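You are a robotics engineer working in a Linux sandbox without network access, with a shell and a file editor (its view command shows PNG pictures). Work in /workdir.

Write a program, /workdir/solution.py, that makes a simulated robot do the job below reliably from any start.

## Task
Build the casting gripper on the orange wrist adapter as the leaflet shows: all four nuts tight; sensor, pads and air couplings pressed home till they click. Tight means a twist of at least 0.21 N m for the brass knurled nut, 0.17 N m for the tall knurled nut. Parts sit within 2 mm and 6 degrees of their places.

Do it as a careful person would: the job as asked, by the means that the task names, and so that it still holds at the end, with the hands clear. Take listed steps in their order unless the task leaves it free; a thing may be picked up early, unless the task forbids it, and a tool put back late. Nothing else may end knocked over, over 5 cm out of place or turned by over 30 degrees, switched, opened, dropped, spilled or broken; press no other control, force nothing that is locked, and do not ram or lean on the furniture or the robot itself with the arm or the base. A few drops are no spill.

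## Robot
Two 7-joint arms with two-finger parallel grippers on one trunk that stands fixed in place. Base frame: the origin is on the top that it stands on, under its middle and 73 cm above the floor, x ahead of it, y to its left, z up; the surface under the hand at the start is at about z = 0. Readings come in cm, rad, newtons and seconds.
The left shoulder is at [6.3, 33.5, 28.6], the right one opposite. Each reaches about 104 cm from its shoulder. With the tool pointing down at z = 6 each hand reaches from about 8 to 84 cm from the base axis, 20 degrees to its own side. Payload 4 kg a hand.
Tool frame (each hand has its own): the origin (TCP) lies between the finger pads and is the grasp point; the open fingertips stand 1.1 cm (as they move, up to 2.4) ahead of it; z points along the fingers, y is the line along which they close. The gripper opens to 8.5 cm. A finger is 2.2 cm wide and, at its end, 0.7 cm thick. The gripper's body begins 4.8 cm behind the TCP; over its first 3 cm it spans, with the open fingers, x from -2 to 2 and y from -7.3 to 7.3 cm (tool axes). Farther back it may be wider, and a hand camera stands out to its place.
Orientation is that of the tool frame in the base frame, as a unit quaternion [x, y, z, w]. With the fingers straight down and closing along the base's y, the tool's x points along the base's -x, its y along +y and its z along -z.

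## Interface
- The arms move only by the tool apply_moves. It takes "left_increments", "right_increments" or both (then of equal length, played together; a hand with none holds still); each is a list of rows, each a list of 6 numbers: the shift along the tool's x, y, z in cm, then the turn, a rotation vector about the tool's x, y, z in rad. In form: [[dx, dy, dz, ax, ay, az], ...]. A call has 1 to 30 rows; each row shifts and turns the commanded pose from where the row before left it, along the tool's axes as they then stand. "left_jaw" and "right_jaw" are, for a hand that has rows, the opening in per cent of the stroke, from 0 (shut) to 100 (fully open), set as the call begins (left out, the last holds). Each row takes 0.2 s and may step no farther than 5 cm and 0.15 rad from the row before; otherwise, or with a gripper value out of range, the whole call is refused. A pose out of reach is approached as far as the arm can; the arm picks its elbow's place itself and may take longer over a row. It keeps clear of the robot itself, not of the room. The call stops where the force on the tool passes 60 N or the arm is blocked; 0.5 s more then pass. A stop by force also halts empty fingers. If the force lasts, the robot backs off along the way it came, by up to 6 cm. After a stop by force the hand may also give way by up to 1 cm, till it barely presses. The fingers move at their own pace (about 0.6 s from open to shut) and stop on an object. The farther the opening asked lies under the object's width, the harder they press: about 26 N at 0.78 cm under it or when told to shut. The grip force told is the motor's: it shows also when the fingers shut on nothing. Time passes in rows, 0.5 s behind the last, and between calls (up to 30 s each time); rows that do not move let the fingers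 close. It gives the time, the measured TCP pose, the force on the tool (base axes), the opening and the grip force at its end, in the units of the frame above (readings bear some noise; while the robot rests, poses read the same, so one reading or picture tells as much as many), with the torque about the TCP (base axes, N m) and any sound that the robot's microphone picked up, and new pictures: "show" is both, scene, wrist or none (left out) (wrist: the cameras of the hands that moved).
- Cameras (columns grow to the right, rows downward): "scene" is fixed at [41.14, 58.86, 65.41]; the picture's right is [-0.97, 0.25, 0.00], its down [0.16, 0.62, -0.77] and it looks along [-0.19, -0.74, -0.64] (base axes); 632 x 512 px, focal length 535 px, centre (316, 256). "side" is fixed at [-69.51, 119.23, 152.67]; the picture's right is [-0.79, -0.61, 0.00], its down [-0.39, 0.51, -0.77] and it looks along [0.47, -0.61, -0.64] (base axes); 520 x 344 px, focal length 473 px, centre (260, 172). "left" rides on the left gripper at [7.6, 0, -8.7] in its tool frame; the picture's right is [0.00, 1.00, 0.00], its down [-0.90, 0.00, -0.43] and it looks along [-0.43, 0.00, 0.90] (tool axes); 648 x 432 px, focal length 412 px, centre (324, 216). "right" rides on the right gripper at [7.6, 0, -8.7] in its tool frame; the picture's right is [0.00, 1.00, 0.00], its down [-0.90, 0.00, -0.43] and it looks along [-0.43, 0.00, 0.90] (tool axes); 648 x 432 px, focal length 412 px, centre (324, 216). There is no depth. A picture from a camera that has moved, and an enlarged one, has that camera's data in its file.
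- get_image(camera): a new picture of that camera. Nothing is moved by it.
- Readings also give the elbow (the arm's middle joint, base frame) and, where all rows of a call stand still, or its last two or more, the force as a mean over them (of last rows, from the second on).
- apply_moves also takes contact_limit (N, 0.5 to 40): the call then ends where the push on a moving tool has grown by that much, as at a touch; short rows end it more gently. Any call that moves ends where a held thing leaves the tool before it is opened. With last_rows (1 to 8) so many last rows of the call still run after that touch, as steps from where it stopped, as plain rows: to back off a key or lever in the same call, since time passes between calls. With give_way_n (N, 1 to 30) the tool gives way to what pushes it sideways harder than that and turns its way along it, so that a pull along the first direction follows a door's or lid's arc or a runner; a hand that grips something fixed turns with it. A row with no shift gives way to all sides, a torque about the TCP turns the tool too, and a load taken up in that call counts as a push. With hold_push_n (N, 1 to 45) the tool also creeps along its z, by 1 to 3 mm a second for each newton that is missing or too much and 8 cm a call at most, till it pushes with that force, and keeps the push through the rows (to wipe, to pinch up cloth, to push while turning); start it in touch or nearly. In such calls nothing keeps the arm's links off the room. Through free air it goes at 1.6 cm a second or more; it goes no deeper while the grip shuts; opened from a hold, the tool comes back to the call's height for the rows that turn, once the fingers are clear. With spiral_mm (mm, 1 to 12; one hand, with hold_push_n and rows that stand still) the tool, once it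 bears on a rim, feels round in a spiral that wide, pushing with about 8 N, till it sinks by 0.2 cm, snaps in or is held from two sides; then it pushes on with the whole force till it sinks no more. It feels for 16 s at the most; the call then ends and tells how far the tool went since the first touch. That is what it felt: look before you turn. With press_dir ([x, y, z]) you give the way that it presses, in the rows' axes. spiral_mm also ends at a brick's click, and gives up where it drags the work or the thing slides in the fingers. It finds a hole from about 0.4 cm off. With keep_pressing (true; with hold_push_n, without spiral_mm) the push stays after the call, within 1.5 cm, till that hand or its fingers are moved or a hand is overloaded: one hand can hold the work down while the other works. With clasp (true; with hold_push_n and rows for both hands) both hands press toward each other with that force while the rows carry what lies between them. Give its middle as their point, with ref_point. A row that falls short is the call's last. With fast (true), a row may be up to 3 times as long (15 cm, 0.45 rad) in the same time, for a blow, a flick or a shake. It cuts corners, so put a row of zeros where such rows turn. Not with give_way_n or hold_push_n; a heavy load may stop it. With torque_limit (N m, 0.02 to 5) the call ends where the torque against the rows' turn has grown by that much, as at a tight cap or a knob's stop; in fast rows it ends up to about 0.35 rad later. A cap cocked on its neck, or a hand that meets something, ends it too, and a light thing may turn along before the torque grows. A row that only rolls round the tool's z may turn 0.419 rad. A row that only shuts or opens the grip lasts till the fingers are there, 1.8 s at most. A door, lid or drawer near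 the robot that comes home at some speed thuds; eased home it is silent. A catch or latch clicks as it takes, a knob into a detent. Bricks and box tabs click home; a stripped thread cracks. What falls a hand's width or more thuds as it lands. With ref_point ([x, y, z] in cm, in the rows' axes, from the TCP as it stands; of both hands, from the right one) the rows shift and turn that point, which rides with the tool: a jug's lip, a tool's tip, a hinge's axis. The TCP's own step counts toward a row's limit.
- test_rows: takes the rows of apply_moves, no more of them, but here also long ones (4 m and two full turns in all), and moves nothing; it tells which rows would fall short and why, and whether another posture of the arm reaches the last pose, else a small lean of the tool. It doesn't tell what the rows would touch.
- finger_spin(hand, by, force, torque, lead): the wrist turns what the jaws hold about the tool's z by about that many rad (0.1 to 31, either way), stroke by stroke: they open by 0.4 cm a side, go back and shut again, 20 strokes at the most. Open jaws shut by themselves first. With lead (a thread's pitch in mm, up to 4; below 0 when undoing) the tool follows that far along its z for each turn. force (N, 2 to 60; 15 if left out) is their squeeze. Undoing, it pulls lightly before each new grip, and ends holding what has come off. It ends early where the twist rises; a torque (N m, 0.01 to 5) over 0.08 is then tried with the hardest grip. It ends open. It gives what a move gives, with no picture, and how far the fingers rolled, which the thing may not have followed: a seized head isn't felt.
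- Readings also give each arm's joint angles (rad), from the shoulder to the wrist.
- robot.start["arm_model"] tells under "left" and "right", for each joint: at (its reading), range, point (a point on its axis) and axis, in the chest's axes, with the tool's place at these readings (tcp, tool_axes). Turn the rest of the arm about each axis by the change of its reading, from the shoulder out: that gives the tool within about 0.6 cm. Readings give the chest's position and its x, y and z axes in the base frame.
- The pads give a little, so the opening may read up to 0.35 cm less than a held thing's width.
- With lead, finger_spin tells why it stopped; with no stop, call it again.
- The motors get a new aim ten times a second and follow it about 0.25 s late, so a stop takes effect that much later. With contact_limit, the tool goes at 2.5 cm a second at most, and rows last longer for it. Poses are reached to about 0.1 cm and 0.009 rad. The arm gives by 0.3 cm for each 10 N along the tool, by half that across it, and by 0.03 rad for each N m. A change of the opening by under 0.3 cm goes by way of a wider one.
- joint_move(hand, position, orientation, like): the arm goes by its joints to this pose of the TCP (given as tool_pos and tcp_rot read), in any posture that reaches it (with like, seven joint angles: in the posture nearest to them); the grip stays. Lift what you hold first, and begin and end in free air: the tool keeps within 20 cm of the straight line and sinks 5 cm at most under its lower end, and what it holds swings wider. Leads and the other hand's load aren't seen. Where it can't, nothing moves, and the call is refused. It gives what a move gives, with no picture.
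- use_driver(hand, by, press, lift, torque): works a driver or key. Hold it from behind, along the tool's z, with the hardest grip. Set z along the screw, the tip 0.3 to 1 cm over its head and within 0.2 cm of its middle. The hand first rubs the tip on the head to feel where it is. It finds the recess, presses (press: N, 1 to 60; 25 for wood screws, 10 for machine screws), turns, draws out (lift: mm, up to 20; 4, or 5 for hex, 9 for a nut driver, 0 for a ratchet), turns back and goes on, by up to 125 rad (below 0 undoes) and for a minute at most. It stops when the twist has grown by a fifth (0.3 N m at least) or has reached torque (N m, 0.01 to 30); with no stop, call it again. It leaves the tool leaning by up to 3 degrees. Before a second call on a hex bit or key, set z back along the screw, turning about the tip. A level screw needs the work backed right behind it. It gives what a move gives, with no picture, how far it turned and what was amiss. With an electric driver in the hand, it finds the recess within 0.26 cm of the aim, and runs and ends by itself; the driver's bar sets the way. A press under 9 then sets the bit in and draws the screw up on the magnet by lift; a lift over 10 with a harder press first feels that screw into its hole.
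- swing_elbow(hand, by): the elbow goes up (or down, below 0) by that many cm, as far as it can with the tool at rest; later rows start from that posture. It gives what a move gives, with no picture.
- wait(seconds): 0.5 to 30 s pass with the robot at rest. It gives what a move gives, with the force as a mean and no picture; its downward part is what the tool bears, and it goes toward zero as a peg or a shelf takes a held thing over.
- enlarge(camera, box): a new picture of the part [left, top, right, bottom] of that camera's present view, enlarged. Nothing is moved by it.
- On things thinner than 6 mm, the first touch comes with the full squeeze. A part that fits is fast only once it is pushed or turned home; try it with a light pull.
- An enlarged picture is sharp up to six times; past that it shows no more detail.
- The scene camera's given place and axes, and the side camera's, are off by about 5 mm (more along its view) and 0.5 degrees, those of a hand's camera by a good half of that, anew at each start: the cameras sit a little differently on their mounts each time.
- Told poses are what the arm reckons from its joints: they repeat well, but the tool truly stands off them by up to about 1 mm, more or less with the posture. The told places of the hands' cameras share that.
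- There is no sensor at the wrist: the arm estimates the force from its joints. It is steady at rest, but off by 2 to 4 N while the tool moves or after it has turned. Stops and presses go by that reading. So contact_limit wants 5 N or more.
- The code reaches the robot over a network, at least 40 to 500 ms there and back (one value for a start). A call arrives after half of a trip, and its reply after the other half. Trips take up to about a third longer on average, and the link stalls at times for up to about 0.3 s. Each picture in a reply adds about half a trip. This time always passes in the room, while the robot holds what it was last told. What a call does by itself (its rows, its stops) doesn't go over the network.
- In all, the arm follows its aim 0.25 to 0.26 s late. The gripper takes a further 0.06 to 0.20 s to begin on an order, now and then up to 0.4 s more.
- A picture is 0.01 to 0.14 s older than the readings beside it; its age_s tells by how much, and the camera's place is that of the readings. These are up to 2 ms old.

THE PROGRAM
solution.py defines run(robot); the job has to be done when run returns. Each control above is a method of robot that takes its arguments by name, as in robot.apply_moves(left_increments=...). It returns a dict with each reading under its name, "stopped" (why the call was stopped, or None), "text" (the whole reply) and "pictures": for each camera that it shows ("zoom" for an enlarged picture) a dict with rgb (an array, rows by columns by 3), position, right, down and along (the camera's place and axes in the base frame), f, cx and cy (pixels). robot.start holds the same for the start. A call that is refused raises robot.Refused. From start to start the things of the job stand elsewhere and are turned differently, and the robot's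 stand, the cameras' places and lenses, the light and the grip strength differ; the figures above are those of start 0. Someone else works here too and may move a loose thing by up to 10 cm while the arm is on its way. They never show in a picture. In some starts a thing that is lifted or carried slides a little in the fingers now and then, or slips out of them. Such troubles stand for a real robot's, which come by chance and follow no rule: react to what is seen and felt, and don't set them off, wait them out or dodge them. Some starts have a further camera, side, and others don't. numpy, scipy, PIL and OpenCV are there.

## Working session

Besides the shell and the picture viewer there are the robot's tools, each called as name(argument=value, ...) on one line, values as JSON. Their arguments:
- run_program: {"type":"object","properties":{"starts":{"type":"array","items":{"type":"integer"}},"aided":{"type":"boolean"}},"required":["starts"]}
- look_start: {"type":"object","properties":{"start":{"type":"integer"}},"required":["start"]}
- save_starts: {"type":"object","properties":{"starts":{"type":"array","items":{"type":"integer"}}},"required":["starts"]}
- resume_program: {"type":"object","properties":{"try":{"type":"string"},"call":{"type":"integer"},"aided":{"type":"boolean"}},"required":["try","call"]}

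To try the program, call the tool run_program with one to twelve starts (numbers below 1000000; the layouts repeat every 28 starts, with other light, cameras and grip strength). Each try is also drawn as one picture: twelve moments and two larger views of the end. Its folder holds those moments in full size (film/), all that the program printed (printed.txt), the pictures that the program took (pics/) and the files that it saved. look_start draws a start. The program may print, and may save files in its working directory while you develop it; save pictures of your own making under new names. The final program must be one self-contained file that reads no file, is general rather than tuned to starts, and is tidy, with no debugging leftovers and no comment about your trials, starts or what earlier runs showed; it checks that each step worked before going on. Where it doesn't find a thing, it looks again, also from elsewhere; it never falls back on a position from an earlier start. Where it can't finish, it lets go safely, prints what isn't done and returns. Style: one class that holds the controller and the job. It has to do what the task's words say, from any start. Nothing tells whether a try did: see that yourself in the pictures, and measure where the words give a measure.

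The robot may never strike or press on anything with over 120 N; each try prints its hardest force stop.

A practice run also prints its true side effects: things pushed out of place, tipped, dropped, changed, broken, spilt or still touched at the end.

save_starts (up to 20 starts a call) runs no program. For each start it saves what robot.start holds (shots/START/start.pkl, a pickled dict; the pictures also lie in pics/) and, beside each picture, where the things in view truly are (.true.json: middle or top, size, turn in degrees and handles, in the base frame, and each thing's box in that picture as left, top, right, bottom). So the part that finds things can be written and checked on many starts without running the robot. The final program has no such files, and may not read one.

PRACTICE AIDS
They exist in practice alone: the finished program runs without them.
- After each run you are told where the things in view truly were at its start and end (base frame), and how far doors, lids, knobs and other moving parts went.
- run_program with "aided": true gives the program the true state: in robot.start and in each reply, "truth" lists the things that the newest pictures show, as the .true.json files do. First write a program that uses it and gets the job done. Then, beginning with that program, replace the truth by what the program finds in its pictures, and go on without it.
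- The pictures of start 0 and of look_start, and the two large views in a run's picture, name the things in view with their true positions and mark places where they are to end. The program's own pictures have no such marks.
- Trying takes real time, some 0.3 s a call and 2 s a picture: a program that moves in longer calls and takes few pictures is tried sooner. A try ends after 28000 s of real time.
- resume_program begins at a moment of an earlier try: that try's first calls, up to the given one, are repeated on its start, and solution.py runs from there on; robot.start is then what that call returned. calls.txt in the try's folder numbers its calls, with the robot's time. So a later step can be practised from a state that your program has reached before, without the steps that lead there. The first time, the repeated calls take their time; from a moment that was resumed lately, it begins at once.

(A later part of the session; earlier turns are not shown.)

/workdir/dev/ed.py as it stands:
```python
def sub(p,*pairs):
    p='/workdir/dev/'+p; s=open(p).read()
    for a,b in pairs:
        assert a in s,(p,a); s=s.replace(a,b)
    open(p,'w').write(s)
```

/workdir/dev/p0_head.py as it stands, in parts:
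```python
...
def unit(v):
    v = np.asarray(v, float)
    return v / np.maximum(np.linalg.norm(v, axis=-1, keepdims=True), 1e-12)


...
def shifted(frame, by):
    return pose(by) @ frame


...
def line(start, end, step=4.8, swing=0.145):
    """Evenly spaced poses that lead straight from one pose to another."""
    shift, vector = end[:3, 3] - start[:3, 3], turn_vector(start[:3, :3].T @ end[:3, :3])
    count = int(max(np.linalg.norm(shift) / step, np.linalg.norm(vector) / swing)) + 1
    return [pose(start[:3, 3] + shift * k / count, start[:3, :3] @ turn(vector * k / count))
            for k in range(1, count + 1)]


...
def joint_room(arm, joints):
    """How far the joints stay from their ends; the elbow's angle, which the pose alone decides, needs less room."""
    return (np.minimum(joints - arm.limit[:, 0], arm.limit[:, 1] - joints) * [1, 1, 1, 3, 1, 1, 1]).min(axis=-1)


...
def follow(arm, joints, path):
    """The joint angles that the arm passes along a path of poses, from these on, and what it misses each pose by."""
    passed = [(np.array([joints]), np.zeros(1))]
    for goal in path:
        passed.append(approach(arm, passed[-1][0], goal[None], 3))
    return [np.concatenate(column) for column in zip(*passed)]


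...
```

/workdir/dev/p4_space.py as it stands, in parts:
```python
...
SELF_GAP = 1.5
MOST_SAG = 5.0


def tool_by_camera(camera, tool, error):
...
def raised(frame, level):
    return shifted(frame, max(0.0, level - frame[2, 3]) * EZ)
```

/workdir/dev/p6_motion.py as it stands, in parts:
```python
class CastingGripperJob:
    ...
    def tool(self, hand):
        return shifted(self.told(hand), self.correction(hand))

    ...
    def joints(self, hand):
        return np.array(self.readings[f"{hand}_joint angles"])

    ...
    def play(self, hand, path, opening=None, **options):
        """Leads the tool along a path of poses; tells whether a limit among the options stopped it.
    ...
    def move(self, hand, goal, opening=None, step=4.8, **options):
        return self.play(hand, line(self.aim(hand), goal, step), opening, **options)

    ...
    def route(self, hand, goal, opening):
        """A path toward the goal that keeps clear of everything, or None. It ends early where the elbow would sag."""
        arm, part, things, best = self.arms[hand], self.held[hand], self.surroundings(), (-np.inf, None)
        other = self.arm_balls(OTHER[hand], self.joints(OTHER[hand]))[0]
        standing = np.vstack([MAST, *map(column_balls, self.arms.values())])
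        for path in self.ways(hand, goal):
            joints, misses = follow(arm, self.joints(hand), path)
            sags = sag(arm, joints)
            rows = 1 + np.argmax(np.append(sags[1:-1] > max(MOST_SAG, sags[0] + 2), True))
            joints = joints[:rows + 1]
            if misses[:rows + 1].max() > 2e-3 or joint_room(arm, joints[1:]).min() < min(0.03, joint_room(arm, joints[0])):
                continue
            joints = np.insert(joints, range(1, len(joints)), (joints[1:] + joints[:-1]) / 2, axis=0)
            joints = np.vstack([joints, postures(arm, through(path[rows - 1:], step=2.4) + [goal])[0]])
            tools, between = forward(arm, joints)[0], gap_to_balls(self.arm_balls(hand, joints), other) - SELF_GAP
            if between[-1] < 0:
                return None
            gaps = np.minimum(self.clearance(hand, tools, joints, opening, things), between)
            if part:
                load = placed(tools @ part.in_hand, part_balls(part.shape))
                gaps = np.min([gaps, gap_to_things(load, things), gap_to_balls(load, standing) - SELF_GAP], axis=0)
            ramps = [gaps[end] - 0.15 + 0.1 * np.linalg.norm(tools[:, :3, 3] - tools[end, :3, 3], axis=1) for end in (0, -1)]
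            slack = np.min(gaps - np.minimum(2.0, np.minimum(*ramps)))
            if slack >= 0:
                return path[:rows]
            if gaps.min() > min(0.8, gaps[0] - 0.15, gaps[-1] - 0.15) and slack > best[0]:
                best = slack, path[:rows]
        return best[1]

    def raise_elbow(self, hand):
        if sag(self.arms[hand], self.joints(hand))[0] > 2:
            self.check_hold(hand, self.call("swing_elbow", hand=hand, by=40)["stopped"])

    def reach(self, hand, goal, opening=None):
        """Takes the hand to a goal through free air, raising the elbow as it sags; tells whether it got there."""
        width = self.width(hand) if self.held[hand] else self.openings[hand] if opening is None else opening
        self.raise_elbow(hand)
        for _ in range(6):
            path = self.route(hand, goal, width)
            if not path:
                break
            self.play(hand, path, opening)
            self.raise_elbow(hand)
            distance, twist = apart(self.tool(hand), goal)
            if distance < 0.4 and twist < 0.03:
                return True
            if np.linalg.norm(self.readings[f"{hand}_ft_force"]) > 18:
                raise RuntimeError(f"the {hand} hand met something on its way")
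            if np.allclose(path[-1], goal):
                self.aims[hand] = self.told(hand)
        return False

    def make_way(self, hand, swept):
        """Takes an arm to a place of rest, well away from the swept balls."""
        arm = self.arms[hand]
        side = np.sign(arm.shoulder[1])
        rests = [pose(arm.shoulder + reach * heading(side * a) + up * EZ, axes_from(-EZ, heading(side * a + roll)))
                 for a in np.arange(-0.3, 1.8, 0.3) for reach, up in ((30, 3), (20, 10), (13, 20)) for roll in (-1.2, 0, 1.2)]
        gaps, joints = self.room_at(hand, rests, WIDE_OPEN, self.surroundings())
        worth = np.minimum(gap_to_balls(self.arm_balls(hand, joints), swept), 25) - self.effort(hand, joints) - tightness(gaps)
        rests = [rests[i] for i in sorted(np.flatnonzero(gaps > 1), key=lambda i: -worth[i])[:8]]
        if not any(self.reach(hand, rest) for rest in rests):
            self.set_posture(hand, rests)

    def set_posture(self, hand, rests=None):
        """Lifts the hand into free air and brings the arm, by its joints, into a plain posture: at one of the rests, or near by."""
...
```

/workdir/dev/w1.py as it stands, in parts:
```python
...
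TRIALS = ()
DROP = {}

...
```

```bash
cd /workdir/dev; python3 - <<'EOF'
from ed import sub
sub('p6_motion.py',('''            if misses[:rows + 1].max() > 2e-3 or joint_room(arm, joints[1:]).min() < min(0.03, joint_room(arm, joints[0])):
                continue
''','''            cramped = joint_room(arm, joints[1:]).min() < min(0.03, joint_room(arm, joints[0]))
            twisted = np.abs(joints[:, 2]).max() > max(MOST_TWIST, abs(joints[0, 2]) + 0.1)
            if misses[:rows + 1].max() > 2e-3 or cramped or twisted:
                continue
'''),
('''        self.raise_elbow(hand)
        for _ in range(6):
''','''        self.raise_elbow(hand)
        if abs(self.joints(hand)[2]) > MOST_TWIST + 0.4:
            self.set_posture(hand)
        for _ in range(6):
'''),
('''        arm = self.arms[hand]
        self.move(hand, raised(self.tool(hand), 36), contact_limit=20)
''','''        arm, here = self.arms[hand], self.tool(hand)
        lifts = [line(here, shifted(raised(here, 36), pull * unit((arm.shoulder - here[:3, 3]) * [1, 1, 0]))) for pull in (0, 10, 20)]
        self.play(hand, min(lifts, key=lambda lift: follow(arm, self.joints(hand), lift)[1].max() > 2e-3), contact_limit=20)
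'''))
sub('p4_space.py',('MOST_SAG = 5.0\n','MOST_SAG = 5.0\nMOST_TWIST = 1.4\n'))
EOF
grep -n "^def line" -A12 p0_head.py; time python3 t_dry.py 27 25 3 22| cut -c1-330; sed -i 's/^DROP = {}/DROP = {145: 1.2, 147: -1.3}/' w1.py; ./mk.sh dev; (python3 t_dry.py > /tmp/dry.txt 2>&1 &)
```

```text
77:def line(start, end, step=4.8, swing=0.145):
78-    """Evenly spaced poses that lead straight from one pose to another."""
79-    shift, vector = end[:3, 3] - start[:3, 3], turn_vector(start[:3, :3].T @ end[:3, :3])
80-    count = int(max(np.linalg.norm(shift) / step, np.linalg.norm(vector) / swing)) + 1
81-    return [pose(start[:3, 3] + shift * k / count, start[:3, :3] @ turn(vector * k / count))
82-            for k in range(1, count + 1)]
83-
84-
85-def through(poses, **pace):
86-    """Poses that lead from the first of these through all the others."""
87-    return [step for start, end in zip(poses, poses[1:]) for step in line(start, end, **pace)]
88-
89-
(27, 704, 265, 13, 'no reach right insert [ 36. -27.  15.] from [-1.2  0.4 -0.4  2.4 -0.3  0.7 -0.6] now [-1.2  0.4 -0.4  2.4 -0.3  0.7 -0.6] want [0.6 0.4 0.  2.1 0.5 1.  0.6] gap [5.]\nThe gripper is built.\n', 'J', 2, 'S', 7, 'minq6 0.38')
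(25, 846, 339, 22, 'no reach left put_down [ 40. -35.  10.] from [ 0.1  0.6  0.4  1.8 -0.1  1.   0.8] now [ 0.1  0.6  0.4  1.8 -0.1  1.   0.8] want [ 1.4  1.   0.   1.4  1.8  0.7 -2.4] gap [1.2]\nno reach left put_down [ 40. -35.  10.] from [ 0.1  0.6  0.4  1.8 -0.1  1.   0.8] now [ 0.1  0.6  0.4  1.8 -0.1  1.   0.8] want [ 1.4 
(3, 758, 295, 17, 'The gripper is built.\n', 'J', 2, 'S', 5, 'minq6 -0.09')
(22, 743, 283, 14, 'The gripper is built.\n', 'J', 2, 'S', 5, 'minq6 0.06')
2392 ../solution.py
real	0m36.541s
user	1m4.082s
sys	0m1.331s
```

run_program(starts=[145,146,147,149], aided=true)

```text
start 145: the program ran to its end; ended at 341 s after 149 calls; force stops 0; side effects: none; picture: runs/020_start145/film.png
truly, at the start (base frame, cm): centring ring middle [16.6, -36.2, 0.6], turned -105.0 degrees; gripper body middle [12.3, -56.7, 3.2], turned 64.0 degrees; gripper finger middle [44.3, -84.4, 3.7], turned 15.0 degrees; gripper finger middle [16.9, -80.0, 2.2], turned 112.0 degrees; part sensor middle [21.5, -19.0, 1.4], turned -133.0 degrees; blue air coupling middle [27.1, -16.5, 1.7], turned 18.0 degrees; red air coupling middle [39.2, -17.3, 1.7], turned 60.0 degrees; brass knurled nut middle [39.6, -78.8, 2.5], turned -122.0 degrees; brass knurled nut middle [24.5, -85.6, 2.5], turned -83.0 degrees; tall knurled nut middle [21.0, -94.0, 1.1], turned -80.0 degrees; tall knurled nut middle [26.7, -64.2, 1.9], turned 130.0 degrees; nylon finger pad middle [42.4, -50.6, 1.9], turned 78.0 degrees; nylon finger pad middle [43.0, -42.5, 1.1], turned 161.0 degrees; pump rotor middle [43.8, -6.0, 3.7], turned 90.0 degrees; knurled pump nut middle [37.3, -7.5, 2.8], turned 90.0 degrees; pump liner middle [43.8, 2.0, 2.4], turned 90.0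 degrees
truly, at the end (base frame, cm): centring ring middle [35.8, -58.0, 5.2], turned -89.0 degrees; gripper body middle [7.5, -62.0, 3.2], turned 92.0 degrees; gripper finger middle [44.3, -84.4, 3.7], turned 15.0 degrees; gripper finger middle [16.9, -80.0, 2.2], turned 112.0 degrees; part sensor middle [21.5, -19.0, 1.4], turned -133.0 degrees; blue air coupling middle [27.1, -16.5, 1.7], turned 18.0 degrees; red air coupling middle [39.2, -17.3, 1.7], turned 60.0 degrees; brass knurled nut middle [39.6, -78.8, 2.5], turned -122.0 degrees; brass knurled nut middle [24.5, -85.6, 2.5], turned -83.0 degrees; tall knurled nut middle [21.0, -94.0, 1.1], turned -80.0 degrees; tall knurled nut middle [28.6, -63.7, 1.8], turned 98.0 degrees; nylon finger pad middle [21.9, -59.0, 1.1], turned 128.0 degrees; nylon finger pad middle [18.9, -68.0, 1.1], turned 61.0 degrees; parts board middle [34.1, -86.8, 0.8], turned -82.0 degrees; parts board middle [32.5, -32.8, 0.8], turned -95.0 degrees; leaflet middle [63.7, 29.0, 13.3], turned -90.0 degrees
Setback: dropped on purpose.
Setback: the right arm was held up (it fell short).
Setback: the right arm was held up (it fell short).
Setback: the right arm was held up (it fell short).
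Setback: the right arm was held up (it fell short).
Setback: the right arm was held up (it fell short).
Giving up: the setbacks do not end.
Setback: the right arm was held up (it fell short).
Setback: the right arm was held up (it fell short).
Setback: the right arm was held up (it fell short).
Setback: the right arm was held up (it fell short).
Setback: the right arm was held up (it fell short).
The hands could not be taken clear.
Not fitted: body, brass nut, brass nut, sensor, finger, finger, tall nut, tall nut, pad, pad, blue coupling, red coupling.
t 341 calls 149 cpu 50

start 146: the program ran to its end; ended at 1622 s after 650 calls; force stops 0; side effects: none; picture: runs/020_start146/film.png
truly, at the start (base frame, cm): centring ring middle [37.3, -22.6, 0.6], turned 123.0 degrees; gripper body middle [22.5, -48.7, 3.2], turned -11.0 degrees; gripper finger middle [18.6, -64.8, 2.2], turned -131.0 degrees; gripper finger middle [22.4, -38.5, 2.2], turned 35.0 degrees; part sensor middle [21.2, -23.4, 1.4], turned 118.0 degrees; blue air coupling middle [13.5, -0.4, 1.7], turned -140.0 degrees; red air coupling middle [19.2, -28.4, 1.7], turned 174.0 degrees; brass knurled nut middle [35.8, -73.5, 1.0], turned -167.0 degrees; brass knurled nut middle [19.1, -72.9, 1.0], turned 46.0 degrees; tall knurled nut middle [30.3, -67.6, 3.4], turned 53.0 degrees; tall knurled nut middle [37.5, -66.0, 3.4], turned -156.0 degrees; nylon finger pad middle [41.9, -10.5, 2.6], turned -74.0 degrees; nylon finger pad middle [24.7, 5.2, 1.1], turned -144.0 degrees; parts board middle [35.6, -7.6, 0.8], turned -89.0 degrees; parts board middle [33.8, -63.5, 0.8], turned -90.0 degrees; knurled pump nut middle [37.3, 12.5, 2.8], turned 90.0 degrees
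truly, at the end (base frame, cm): gripper body middle [35.9, -38.0, 8.4], turned -90.0 degrees; gripper finger middle [35.8, -33.3, 11.6], turned 90.0 degrees; gripper finger middle [35.9, -42.7, 11.6], turned -90.0 degrees; part sensor middle [35.9, -38.0, 9.0], turned -122.0 degrees; blue air coupling middle [30.2, -34.8, 5.9], turned -20.0 degrees; red air coupling middle [19.2, -28.4, 1.7], turned 174.0 degrees; brass knurled nut middle [35.8, -49.8, 6.9], turned -47.0 degrees; brass knurled nut middle [35.8, -26.2, 6.9], turned 60.0 degrees; tall knurled nut middle [35.8, -31.6, 12.2], turned 178.0 degrees; tall knurled nut middle [35.9, -44.4, 12.2], turned -107.0 degrees; nylon finger pad middle [35.9, -40.7, 13.9], turned 105.0 degrees; nylon finger pad middle [35.8, -35.3, 13.9], turned -3.0 degrees; parts board middle [35.6, -7.6, 0.8], turned -89.0 degrees; parts board middle [33.8, -63.5, 0.8], turned -90.0 degrees; leaflet middle [61.0, -45.8, 13.3], turned -87.0 degrees
Setback: the body is not fast in its place.
Setback: the body caught on something.
Setback: the body is not fast in its place.
Setback: the body caught on something.
Setback: the body is not fast in its place.
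Setback: the body caught on something.
Setback: the body is not fast in its place.
Setback: the body caught on something.
Setback: the left hand met something on its way to the sensor.
Setback: the left arm was held up (it fell short).
Setback: the left arm was held up (it fell short).
Setback: the left arm was held up (it fell short).
Setback: the left arm was held up (it fell short).
Setback: the left arm was held up (it fell short).
Giving up: the setbacks do not end.
Setback: the left arm was held up (it fell short).
Setback: the left arm was held up (it fell short).
Setback: the left arm was held up (it fell short).
Setback: the left arm was held up (it fell short).
Setback: the left arm was held up (it fell short).
The hands could not be taken clear.
Not fitted: blue coupling, red coupling.
t 1622 calls 650 cpu 164

start 147: the program ran to its end; ended at 1112 s after 456 calls; force stops 0; side effects: none; picture: runs/020_start147/film.png
truly, at the start (base frame, cm): centring ring middle [47.3, -11.2, 0.6], turned 125.0 degrees; gripper body middle [16.5, -50.8, 3.2], turned 163.0 degrees; gripper finger middle [39.6, -57.2, 3.1], turned 63.0 degrees; gripper finger middle [48.2, -73.8, 2.0], turned 165.0 degrees; part sensor middle [9.6, -7.7, 1.4], turned -99.0 degrees; blue air coupling middle [42.3, -24.7, 1.7], turned -56.0 degrees; red air coupling middle [39.1, 1.5, 1.7], turned 1.0 degrees; brass knurled nut middle [19.8, -33.6, 1.0], turned -131.0 degrees; brass knurled nut middle [14.6, -63.9, 1.0], turned -83.0 degrees; tall knurled nut middle [44.4, -47.8, 1.9], turned 66.0 degrees; tall knurled nut middle [19.3, -70.5, 1.9], turned 93.0 degrees; nylon finger pad middle [29.6, 0.6, 1.1], turned 153.0 degrees; nylon finger pad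 middle [44.6, -41.1, 1.1], turned -178.0 degrees; leaflet middle [59.5, -36.3, 13.3], turned -94.0 degrees; parts board middle [33.8, -12.5, 0.8], turned -90.0 degrees; knurled pump nut middle [37.3, 12.5, 2.8], turned 90.0 degrees
truly, at the end (base frame, cm): centring ring middle [48.1, 3.0, 0.6], turned 156.0 degrees; gripper body middle [16.5, -50.8, 3.2], turned 163.0 degrees; gripper finger middle [39.6, -57.2, 3.1], turned 63.0 degrees; gripper finger middle [48.2, -73.8, 2.0], turned 165.0 degrees; part sensor middle [9.6, -7.7, 1.4], turned -99.0 degrees; blue air coupling middle [42.3, -24.7, 1.7], turned -56.0 degrees; red air coupling middle [39.1, 1.5, 1.7], turned 1.0 degrees; brass knurled nut middle [19.8, -33.6, 1.0], turned -131.0 degrees; brass knurled nut middle [14.6, -63.9, 1.0], turned -83.0 degrees; tall knurled nut middle [44.4, -47.8, 1.9], turned 66.0 degrees; tall knurled nut middle [19.3, -70.5, 1.9], turned 93.0 degrees; nylon finger pad middle [29.6, 0.6, 1.1], turned 153.0 degrees; nylon finger pad middle [44.6, -41.1, 1.1], turned -178.0 degrees; pump liner middle [43.8, 22.0, 2.4], turned 90.0 degrees; pump flange middle [35.1, 21.0, 2.4], turned -90.0 degrees; valve piston middle [23.8, 23.5, 3.6], turned 90.0 degrees
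Setback: the pad is no longer where it was.
Setback: the pad needs another grip.
Setback: the ring is no longer where it was.
Setback: the ring is no longer where it was.
Setback: the ring is no longer where it was.
Setback: the ring is no longer where it was.
Setback: the ring does not sit in the fingers as it should.
Setback: the ring is no longer where it was.
Giving up: the setbacks do not end.
Not fitted: ring, body, brass nut, brass nut, sensor, finger, finger, tall nut, tall nut, pad, pad, blue coupling, red coupling.
t 1112 calls 456 cpu 349

start 149: the program ran to its end; ended at 1263 s after 474 calls; force stops 0; side effects: none; picture: runs/020_start149/film.png
truly, at the start (base frame, cm): centring ring middle [20.7, 43.5, 2.1], turned 70.0 degrees; gripper body middle [17.8, 17.0, 3.2], turned -90.0 degrees; gripper finger middle [10.5, -13.0, 2.2], turned -174.0 degrees; gripper finger middle [26.2, 5.8, 2.6], turned 56.0 degrees; part sensor middle [20.5, 58.3, 1.4], turned 84.0 degrees; blue air coupling middle [18.9, 50.8, 1.7], turned 126.0 degrees; red air coupling middle [8.9, 18.3, 1.7], turned -15.0 degrees; brass knurled nut middle [26.0, -19.5, 1.0], turned 30.0 degrees; brass knurled nut middle [9.0, 3.0, 1.0], turned -33.0 degrees; tall knurled nut middle [34.0, -7.7, 3.4], turned -32.0 degrees; tall knurled nut middle [35.8, -18.1, 1.9], turned -152.0 degrees; nylon finger pad middle [12.5, 41.3, 1.1], turned 26.0 degrees; nylon finger pad middle [24.8, 55.3, 1.1], turned -25.0 degrees; leaflet middle [53.3, 21.3, 13.3], turned -90.0 degrees; parts board middle [27.6, -7.6, 0.8], turned -92.0 degrees; parts board middle [28.3, 40.0, 0.8], turned -88.0 degrees
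truly, at the end (base frame, cm): centring ring middle [30.8, 17.0, 5.2], turned 98.0 degrees; gripper body middle [30.7, 17.1, 8.4], turned 90.0 degrees; gripper finger middle [30.8, 12.4, 11.6], turned -90.0 degrees; gripper finger middle [30.7, 21.7, 11.6], turned 91.0 degrees; part sensor middle [30.7, 17.1, 9.0], turned 115.0 degrees; blue air coupling middle [25.2, 20.2, 5.9], turned 141.0 degrees; red air coupling middle [25.2, 13.8, 5.9], turned 150.0 degrees; brass knurled nut middle [30.8, 28.8, 6.9], turned 82.0 degrees; brass knurled nut middle [30.8, 5.2, 6.9], turned -21.0 degrees; tall knurled nut middle [30.7, 23.5, 12.2], turned 119.0 degrees; tall knurled nut middle [30.7, 10.7, 12.2], turned -146.0 degrees; nylon finger pad middle [30.7, 19.7, 13.9], turned 86.0 degrees; nylon finger pad middle [30.8, 14.4, 13.9], turned 6.0 degrees; parts board middle [28.3, 40.0, 0.8], turned -88.0 degrees; parts board middle [27.6, -7.6, 0.8], turned -92.0 degrees; leaflet middle [53.3, 21.3, 13.3], turned -90.0 degrees
Setback: the finger is no longer where it was.
Setback: the brass nut slipped out of the right hand.
Setback: the brass nut needs another grip.
The gripper is built.
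t 1263 calls 474 cpu 92
```

```bash
cd /workdir; cat /tmp/dry.txt | cut -c1-100 | grep -v "'The gripper is built" ; cat dev/lg.sh; grep -n "DROP" runs/020_start145/log.txt; awk '$1>=118' runs/020_start145/log.txt | cut -c1-230 | head -60
```

```text
(24, 3250, 1826, 213, 'Setback: the tall nut is nowhere to be seen.\nSetback: the tall nut is nowher
(25, 846, 339, 52, 'no reach left put_down [ 40. -35.  10.] from [ 0.1  0.6  0.4  1.8 -0.1  1.   0.8
(27, 704, 265, 32, 'no reach right insert [ 36. -27.  15.] from [-1.2  0.4 -0.4  2.4 -0.3  0.7 -0.6]
#!/bin/sh
# lg.sh run from to [full]: compact log between call numbers
awk -v a=$2 -v b=$3 '$1>=a && $1<=b' /workdir/runs/$1/log.txt | sed -E 's/  +/ /g; s/\[ /[/g; s/ \]/]/g; s/stopped in row ([0-9]+) \([a-z]+ hand\):/STOP\1/; s/the force on the tool changed.*/contact/; s/ None / /; s/cam-tcp.*//; s/cpu 0$//; s/.contact_limit.: /cl/; s/.torque_limit.: /tl/' | if [ -z "$4" ]; then grep -v -E "> (plan_for|take|insert|enter|roll_room|make_way) |< (enter|insert|roll_room)|seat motion" | sed -E 's/ err \[[^]]*\] \[[^]]*\]//; s/ q \[[^]]*\]//; s/ Tz [-0-9.]*//' | grep -v -E "^ ?[0-9]+ [0-9.]+ play [lr] [0-9]+ ([0-9.]+ )?at .* w [0-9.]+ *$"; else cat; fi | cut -c1-210
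197: 125  294.7      DROP at [  9.89 -62.     5.  ]/[68.8  0. ]
 118  276.4    play r 4 None  at [ 35.89 -58.02  15.75] err [0.02 0.02 0.06] [ 5 -4  4] F [0 0 0] Tz 0.19 w 0.0 q [-1.1  0.4 -0.5  1.9  0.2  0.9  1.8] 
 119  276.4    look r v037 cam-tcp [ 0.03  0.01 -0.04]
 119  276.4    seat motion [ 0.01  0.02 -0.03] [ 1.  0. -0.]
 119  276.4    seen-seat True est-true [ 0.07 -0.01  0.02] tilt 0.0 true 0 yaw 15.0 true -89.0 [0. 0. 0.]
 119  276.4  > advance step1:body
 119  276.4    > plan_for step1:body
 119  276.4    < plan_for plan(right body@[ 12.42 -56.74   3.21] T0 s103.5 c10 g0.67 tool [ 12.27 -57.04   3.33]/[ 165.7 -116.4] open 5.8 place None) cpu 0
 119  276.4    > take plan(right body@[ 12.42 -56.74   3.21] T0 s103.5 c10 g0.67 tool [ 12.27 -57.04   3.33]/[ 165.7 -116.4] open 5.8 place None)
 120  282.7      play r 24 5.80  at [ 11.49 -58.82  10.81] err [ 0.08 -0.06 -0.03] [3 0 0] F [-1  0  1] Tz 0.03 w 5.84 q [-1.2  0.4  0.4  2.2 -0.4  0.8 -0.1] 
 121  282.7      look r v038 cam-tcp [ 0.03 -0.01 -0.01]
 121  282.7      moved [0.04,0.00] body@[ 12.45 -56.71   3.2 ] T0 s59.7 est-true [ 0.15 -0.01  0.  ] tilt 0.0 true 0 yaw -26.3 true 64.0
 122  284.6      play r 1 None  at [ 11.51 -58.81  10.8 ] err [ 0.06 -0.07 -0.04] [ 3 -1  2] F [-1  0  1] Tz 0.0 w 5.84 q [-1.2  0.4  0.4  2.2 -0.4  0.8 -0.1] 
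 123  288.8      play r 2 None {'contact_limit': '9'} at [ 12.36 -57.11   3.32] err [ 0.06 -0.09 -0.02] [ 3 -1  1] F [0 1 1] Tz 0.04 w 5.84 q [-1.3  0.6  0.3  2.3 -0.5  0.6 -0. ] 
 124  290.8      play r 1 0  at [ 12.32 -57.09   3.32] err [ 0.02 -0.07 -0.02] [ 4 -2  2] F [0 0 1] Tz -0.09 w 4.4 q [-1.3  0.6  0.3  2.3 -0.5  0.6  0. ] 
 125  294.7      play r 9 None {'contact_limit': '20'} at [ 12.29 -57.07  10.79] err [-0.01 -0.05 -0.05] [ 3 -1  2] F [ 0 -1 -8] Tz -0.03 w 4.4 q [-1.2  0.4  0.4  2.3 -0.4  0.8 -0.2] 
 125  294.7    > insert right step1:body
 125  294.7      DROP at [  9.89 -62.     5.  ]/[68.8  0. ]
 126  298.5      play r 14 None  at [ 13.04 -62.49  10.1 ] err [ 0.06 -0.09 -0.1 ] [ 0 -3 -3] F [ 0  0 -6] Tz -0.12 w 4.4 q [-0.6  1.1  0.4  1.6  0.3  1.5 -0.9] 
 127  299.5      play r 1 None  at [ 13.04 -62.51   6.16] err [ 0.06 -0.11 -0.04] [ 3 -1  0] F [ 0  0 -4] Tz 0.05 w 4.4 q [-0.6  1.2  0.4  1.6  0.3  1.5 -1. ] 
 128  301.0      play r 1 8  at [ 13.06 -62.47   6.16] err [ 0.08 -0.07 -0.04] [4 0 4] F [ 0 -1  0] Tz 0.03 w 8.08 q [-0.6  1.2  0.4  1.6  0.3  1.4 -1. ] 
 129  302.9      play r 5 None  at [ 24.37 -65.62  10.54] err [ 0.12 -0.07 -0.05] [ 2 -1  4] F [-1  0  0] Tz -0.01 w 8.08 q [-0.5  1.2  0.4  1.2  0.2  1.8 -0.9] 
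 129  302.9    ! insert dropped on purpose
 129  302.9  ! advance dropped on purpose
 129  302.9  > recover
 131  306.7    play r 9 None  at [ 24.2  -65.47  10.66] err [-0.05  0.08  0.07] [-2  3  3] F [ 2 -2  0] Tz -0.12 w 8.08 q [-0.4  1.3  0.7  1.2  0.1  1.8 -0.7] EXC
 131  306.7  ! recover the right arm was held up (it fell short)
 131  306.7  > recover
 133  310.6    play r 9 None  at [ 24.23 -65.5   10.55] err [-0.02  0.05 -0.04] [0 3 5] F [ 1  0 -1] Tz 0.01 w 8.08 q [-0.4  1.3  0.7  1.2  0.1  1.8 -0.7] EXC
 133  310.6  ! recover the right arm was held up (it fell short)
 133  310.6  > recover
 135  314.4    play r 9 None  at [ 24.27 -65.56  10.54] err [ 0.02 -0.01 -0.05] [-8 -2  6] F [0 0 0] Tz 0.09 w 8.08 q [-0.4  1.3  0.7  1.2  0.1  1.8 -0.7] EXC
 135  314.4  ! recover the right arm was held up (it fell short)
 135  314.4  > recover
 137  318.3    play r 9 None  at [ 24.26 -65.53  10.61] err [0.01 0.02 0.02] [ 0  2 -2] F [ 1 -1 -2] Tz -0.06 w 8.08 q [-0.4  1.3  0.7  1.2  0.1  1.8 -0.7] EXC
 137  318.3  ! recover the right arm was held up (it fell short)
 137  318.3  > recover
 139  322.0    play r 9 None  at [ 24.15 -65.57  10.64] err [-0.1  -0.02  0.05] [-2  1  1] F [ 1 -1  0] Tz -0.1 w 8.08 q [-0.4  1.3  0.7  1.2  0.1  1.8 -0.7] EXC
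 139  322.0  ! recover the right arm was held up (it fell short)
 139  322.0  > stand_clear
 139  322.0    > recover
 141  325.8      play r 9 None  at [ 24.15 -65.56  10.62] err [-0.1  -0.01  0.03] [-3  0  1] F [ 0  0 -1] Tz -0.02 w 8.08 q [-0.4  1.3  0.7  1.2  0.1  1.8 -0.7] EXC
 141  325.8    ! recover the right arm was held up (it fell short)
 141  325.8  ! stand_clear the right arm was held up (it fell short)
 141  325.8  > recover
 143  329.7    play r 9 None  at [ 24.27 -65.51  10.61] err [0.02 0.04 0.02] [-3 -2 -1] F [ 1 -1  0] Tz -0.12 w 8.08 q [-0.4  1.3  0.7  1.2  0.1  1.8 -0.7] EXC
 143  329.7  ! recover the right arm was held up (it fell short)
 143  329.7  > recover
 145  333.4    play r 9 None  at [ 24.28 -65.54  10.61] err [0.03 0.01 0.02] [-6 -4  1] F [ 1 -1 -1] Tz -0.08 w 8.08 q [-0.4  1.3  0.7  1.2  0.1  1.8 -0.7] EXC
 145  333.4  ! recover the right arm was held up (it fell short)
 145  333.4  > recover
 147  337.4    play r 9 None  at [ 24.18 -65.49  10.6 ] err [-0.07  0.06  0.01] [ 0 -1 -1] F [ 1 -1  0] Tz 0.05 w 8.08 q [-0.4  1.3  0.7  1.2  0.1  1.8 -0.7] EXC
 147  337.4  ! recover the right arm was held up (it fell short)
 147  337.4  > recover
 149  341.2    play r 9 None  at [ 24.32 -65.55  10.58] err [ 0.07  0.   -0.01] [ 0 -3  1] F [ 0  0 -1] Tz -0.09 w 8.08 q [-0.4  1.3  0.7  1.2  0.1  1.8 -0.7] EXC
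 149  341.2  ! recover the right arm was held up (it fell short)
```

```bash
cd /workdir; grep -n "> advance\|! advance" runs/020_start146/log.txt | cut -c1-100 | head -50
```

```text
114:  80  173.9  > advance step0:ring
135:  92  197.7  > advance step0:ring
173: 110  232.2  > advance step1:body
241: 155  310.5  ! advance the body is not fast in its place
243: 155  310.5  > advance step1:body
276: 177  415.9  ! advance the body caught on something
288: 183  435.4  > advance step1:body
353: 226  506.6  ! advance the body is not fast in its place
355: 226  506.6  > advance step1:body
367: 232  518.4  ! advance the body caught on something
378: 237  530.2  > advance step1:body
443: 280  598.4  ! advance the body is not fast in its place
445: 280  598.4  > advance step1:body
457: 286  610.3  ! advance the body caught on something
468: 291  623.6  > advance step1:body
532: 333  689.6  ! advance the body is not fast in its place
534: 333  689.6  > advance step1:body
546: 339  700.9  ! advance the body caught on something
557: 344  712.8  > advance step1:body
588: 359  742.9  > advance step2:brass nut
647: 395  884.2  > advance step3:brass nut
698: 425 1026.1  > advance step4:sensor
708: 429 1036.5  ! advance the left hand met something on its way to the sensor
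711: 430 1039.2  > advance step4:sensor
734: 443 1067.7  > advance step4:sensor
773: 463 1108.3  > advance step5:finger
804: 478 1143.8  > advance step6:finger
835: 495 1178.4  > advance step7:tall nut
886: 526 1305.5  > advance step8:tall nut
935: 555 1431.5  > advance step9:pad
974: 575 1469.1  > advance step10:pad
998: 589 1505.0  > advance step10:pad
1037: 608 1543.6  > advance step11:blue coupling
1076: 632 1592.3  ! advance the left arm was held up (it fell short)
```

```bash
cd /workdir; dev/lg.sh 020_start146 92 110; echo; dev/lg.sh 020_start146 110 183 full | cut -c1-170 | grep -v "> plan_for\|> take\|^ *[0-9]* [0-9.]* off" | sed -E 's/ q \[[^]]*\]//; s/ Tz [-0-9.]*//' | awk '$1<126 || $1>142'
```

```text
 92 197.7 > advance step0:ring
 92 197.7 < plan_for plan(right ring@[36.82 -20.89 0.63] T0 s14.6 c16 g0.33 tool [36.82 -20.89 2.7]/[180. 79.7] open 3.9 place None) 
 94 199.8 look r v035 
 94 199.8 moved [0.03,0.00] ring@[36.8 -20.89 0.63] T0 s11.1 est-true [-0. 0.11 0.03] tilt 0.0 true 0 yaw -10.3 true 113.0
 96 204.9 play r 2 {cl'9'} at [36.74 -20.95 2.65] F [2 -1 0] w 3.88 
 98 209.8 play r 9 {cl'20'} at [36.75 -20.93 10.18] F [-1 0 -1] w 2.49 
 100 212.3 look r v036 
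 100 212.3 in hand change [-0. 0.01 -0.02] [-0.01 -0.25 0.] agree [18.1 26.6] est-true [-0.01 0.02 0.01] tilt 0.3 true 0 yaw 30.0 true 153.0
 101 215.3 play r 9 {cl'15'} at [35.86 -37.99 8.19] F [0 1 0] w 2.49 
 101 215.3 > work_in right . [35.83 -37.92 4.58]/[0.1 30.1]
 101 215.3 off [0. -0. 0.96]
 103 222.7 off [-0. -0.02 0.4]
 104 224.3 play r 6 {cl'7'} at [35.84 -37.98 7.63] F [1 2 2] w 2.49 STOP
 104 224.3 off [-0.02 0.01 0.4]
 104 224.3 < work_in True 
 105 225.6 > press_home right step0:ring [35.81 -37.91 4.6]/[0. 30.]
 107 228.2 play r 1 0 {cl'15'} at [35.85 -37.93 9.35] F [1 2 0] w 0.0 
 108 230.7 play r 16 {cl'12'} at [35.86 -37.94 8.26] F [1 0 2] w 0.0 STOP
 108 230.7 < press_home True 
 110 232.2 look r v037 
 110 232.2 seen-seat True est-true [0.03 0.11 0.02] tilt 0.0 true 0 yaw 30.0 true 154.0 [0. 0. 0.]
 110 232.2 > advance step1:body
 110 232.2 < plan_for plan(right body@[22.48 -48.6 3.2] T0 s118.9 c10 g0.67 tool [22.81 -48.67 3.33]/[165.7 -11.2] open 5.8 place None) 

 110 232.2 look r v037 
 110 232.2 seat motion [-0.01 -0.02 -0.01] [1. 1. 0.]
 110 232.2 seen-seat True est-true [0.03 0.11 0.02] tilt 0.0 true 0 yaw 30.0 true 154.0 [0. 0. 0.]
 110 232.2 > advance step1:body
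 110 232.2 < plan_for plan(right body@[22.48 -48.6 3.2] T0 s118.9 c10 g0.67 tool [22.81 -48.67 3.33]/[165.7 -11.2] open 5.8 place None) 
 111 237.0 play r 17 5.80 at [24.75 -49.16 10.82] err [0.06 -0.12 -0.01] [2 2 1] F [0 -1 0] w 5.79 
 112 237.0 look r v038 
 112 237.0 moved [0.01,0.00] body@[22.48 -48.59 3.2] T0 s65.1 est-true [-0.02 0.11 0.] tilt 0.0 true 0 yaw -101.2 true -11.0
 113 238.8 play r 1 at [24.71 -49.05 10.83] err [0.02 -0.02 -0.] [2 1 4] F [1 -2 -1] w 5.79 
 114 242.6 play r 2 {cl'9'} at [22.87 -48.65 3.32] err [0.06 0. -0.01] [2 1 4] F [0 0 0] w 5.79 
 115 244.4 play r 1 0 at [22.85 -48.65 3.31] err [0.04 0. -0.02] [0 2 4] F [-1 2 2] w 4.41 
 116 249.9 play r 13 {cl'20'} at [18.47 -48.69 10.9] err [0.16 -0.04 0.07] [0 0 6] F [0 0 -7] w 4.41 
 116 249.9 > insert right step1:body
 117 253.3 play r 13 at [35.93 -37.48 15.12] err [0.1 0.03 0.06] [4 1 -5] F [-2 0 -5] w 4.41 
 118 253.3 look r v039 
 118 253.3 in hand change [0.01 -0. 0.] [0.41 -0.58 0.03] agree [37.3 59.5] est-true [0.01 0.03 0.06] tilt 0.6 true 0 yaw -0.2 true 90.0
 118 253.3 seat motion [-0.01 -0.03 -0.01] [0. -0. 1.]
 118 253.3 > enter right . [35.82 -37.92 5.19]/[0. 0.1]
 119 256.6 play r 9 {cl'15'} at [35.9 -37.51 11.01] err [0.08 0.04 0.05] [-1 0 2] F [0 -1 -5] w 4.41 
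 120 257.6 play r 1 {cl'15'} at [35.83 -37.59 10.96] err [0.09 0. 0.05] [-2 1 3] F [0 2 -6] w 4.41 
 121 260.9 play r 15 {cl'6'} at [35.87 -37.6 9.19] err [0.13 -0.01 0.] [-2 4 1] F [1 -1 -6] w 4.41 STOP
 122 262.4 play r 6 {cl'12'} at [35.87 -37.62 9.18] err [0.13 -0.03 0.] [-2 4 1] F [0 0 -7] w 4.41 STOP
 122 262.4 > feel_for_seat right
 123 263.8 play r 3 at [35.9 -37.61 9.17] err [0.06 -0.02 0.29] [-4 8 -1] F [-3 -2 2] w 4.41 
 124 264.7 play r 1 at [35.9 -37.56 9.17] err [0.1 -0.07 0.29] [-8 6 0] F [-2 -4 2] w 4.41 
 125 265.6 play r 1 at [35.88 -37.54 9.18] err [0.22 -0.08 0.3] [-5 3 1] F [-1 -3 2] w 4.41 
 143 289.4 play r 4 at [35.77 -37.51 9.16] err [0.33 -0.44 0.28] [-12 -7 1] F [5 -14 2] w 4.41 
 144 291.1 play r 5 at [35.74 -37.52 9.16] err [0.63 0.07 0.28] [-8 -11 -1] F [7 -3 -1] w 4.41 
 145 292.0 play r 1 at [35.78 -37.53 9.17] err [0.04 0.06 -0.01] [-1 2 2] F [-2 -2 -6] w 4.41 
 145 292.0 < feel_for_seat caught 
 146 294.1 play r 6 {cl'22'} at [35.86 -37.56 9.18] err [0.12 0.03 0.] [1 4 4] F [2 -1 -4] w 4.41 STOP
 146 294.1 < enter True 
 146 294.1 < insert [35.82 -37.92 5.19]/[0. 0.1] cpu 1
 147 295.3 play r 1 5.20 at [35.87 -37.55 9.05] err [0.13 0.04 -0.13] [1 4 1] F [2 -1 0] w 5.21 
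 148 296.9 play r 4 at [35.74 -35.69 16.6] err [0.06 0.06 -0.08] [1 -2 5] F [2 -1 2] w 5.17 
 149 296.9 look r v040 
 149 296.9 seat motion [-0.02 -0.03 -0.05] [0. 1. 1.]
 150 302.0 play r 19 8.50 at [40.57 -46.02 34.65] err [0.1 -0.09 -0.07] [0 -2 2] F [2 0 0] w 8.51 
 151 302.0 look r v041 
 151 302.0 seat motion [-0.02 0.01 -0.01] [-0. -1. 1.]
 151 302.0 > set_posture right
 152 304.3 play r 1 {cl'20'} at [40.67 -46.1 35.86] err [0.1 -0.08 -0.14] [3 1 2] F [1 0 1] w 8.51 
 153 306.9 joint_move [0.2 -0. 0.1 1.7 0. 1.5 0.] sag 0.0
 154 310.5 play r 14 8.50 at [35.78 -59.59 25.96] err [-0.05 -0.03 -0.03] [2 4 -5] F [0 2 1] w 8.51 
 155 310.5 look r v042 
 155 310.5 seat motion [0.04 0.03 -0.01] [-0. 1. -0.]
 155 310.5 seen-seat False
 155 310.5 ! advance the body is not fast in its place
 155 310.5 > recover
 155 310.5 > advance step1:body
 155 310.5 > search body
 156 313.8 play r 9 8.50 at [44.84 -43.01 28.23] err [0.02 0.09 0.05] [-2 3 0] F [0 0 1] w 8.51 
 157 313.8 look r v043 
 158 317.9 play r 15 8.50 at [35.84 -27.5 28.19] err [-0.01 0.07 0.01] [-2 -6 5] F [-1 -1 2] w 8.51 
 159 317.9 look r v044 
 160 320.3 play r 4 8.50 at [26.02 -25.64 27.25] err [-0.01 -0.02 -0.03] [1 -1 3] F [-1 0 3] w 8.51 
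 161 320.3 look r v045 
 161 320.3 examined [30.08 -32.64 3.] nothing
 161 320.3 > search_gripper body [35.85 -37.92 8.39]
 162 333.1 play r 2 8.50 at [32.16 -31.55 28.09] err [0.01 -0.04 -0.09] [5 5 -2] F [-1 1 2] w 8.51 
 163 333.1 look r v046 
 164 336.7 play r 12 8.50 at [42.22 -34.2 28.16] err [0.01 0.01 -0.02] [-3 -1 -1] F [0 0 2] w 8.51 
 165 336.7 look r v047 
 166 340.2 play r 12 8.50 at [39.56 -44.29 28.23] err [0.05 -0.02 0.05] [0 -1 0] F [0 0 1] w 8.51 
 167 340.2 look r v048 
 168 342.7 play r 4 8.50 at [42.58 -41.65 32.47] err [-0.03 0.05 -0.01] [-1 0 2] F [0 -1 0] w 8.51 
 169 342.7 look r v049 
 170 375.0 play r 12 8.50 at [40.33 -30.79 33.01] err [0.02 0.01 -0.07] [-6 2 3] F [-1 0 1] w 8.51 
 171 375.0 look r v050 
 171 375.0 examined [35.58 -37.64 8.2] body@[36.26 -37.84 8.81] T9 s84.8 est-true [-0.04 0.06 0.01] tilt 9.0 true 9 yaw 0.1 true 90.0
 171 375.0 < plan_for plan(right body@[36.26 -37.84 8.81] T9 s84.8 c1 g0.67 tool [36.29 -37.84 8.97]/[171. 90.1] open 5.8 place None) 
 172 407.0 play r 5 5.80 at [37.44 -37.94 16.38] err [-0.05 -0.08 -0.09] [3 7 -1] F [0 0 2] w 5.83 
 173 407.0 look r v051 
 173 407.0 moved [0.03,0.01] body@[36.3 -37.83 8.8] T9 s59.1 est-true [0. 0.07 -0.] tilt 9.4 true 9 yaw 0.1 true 90.0
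 174 408.8 play r 1 at [37.55 -37.85 16.46] err [-0.02 0.02 -0.01] [-1 -1 -1] F [-1 0 2] w 5.83 
 175 412.6 play r 2 {cl'9'} at [36.31 -37.87 8.9] err [-0.02 -0.04 -0.07] [-1 -1 -1] F [3 0 -2] w 5.83 
 176 414.2 play r 1 0 at [36.32 -37.87 8.93] err [-0.01 -0.04 -0.04] [-1 -1 -1] F [1 0 -2] w 4.41 
 177 415.9 play r 11 {cl'20'} at [36.31 -38.06 8.88] err [-0.02 -0.02 -0.13] [9 -2 -3] F [1 -1 0] w 4.41 STOP
 177 415.9 ! take the body caught on something
 177 415.9 ! advance the body caught on something
 177 415.9 > recover
 177 415.9 > put_aside right
 177 415.9 > put_down right [9.85 -65.91 0.]/[0. 150.]
 178 423.4 play r 29 at [9.95 -65.98 10.81] err [0.08 -0.11 -0.02] [1 1 0] F [0 1 -5] w 4.41 
 179 425.9 swing_elbow [-1.4 0.4 0.1 2.2 -0.1 0.6 -0.6] sag 0.0
 180 430.1 play r 14 {cl'12'} at [9.89 -65.89 4.13] err [0.02 -0.02 -0.] [1 1 0] F [-1 1 -7] w 4.41 
 181 432.6 play r 10 {cl'5'} at [9.86 -65.94 3.44] err [-0.01 -0.07 -0.] [-2 2 0] F [2 0 -4] w 4.41 STOP
 182 433.8 play r 1 5.80 at [9.87 -65.96 3.45] err [-0. -0.09 0.01] [-2 2 0] F [1 1 0] w 5.76 
 183 435.4 play r 4 at [9.83 -65.86 10.98] err [-0.04 0.01 0.04] [-2 2 0] F [2 0 1] w 5.76 
 183 435.4 > advance step1:body
 183 435.4 < plan_for plan(right body@[9.85 -65.91 3.2] T0 s59.1 c2 g0.67 tool [9.85 -65.91 3.37]/[180. -120.] open 5.8 place None) 
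```

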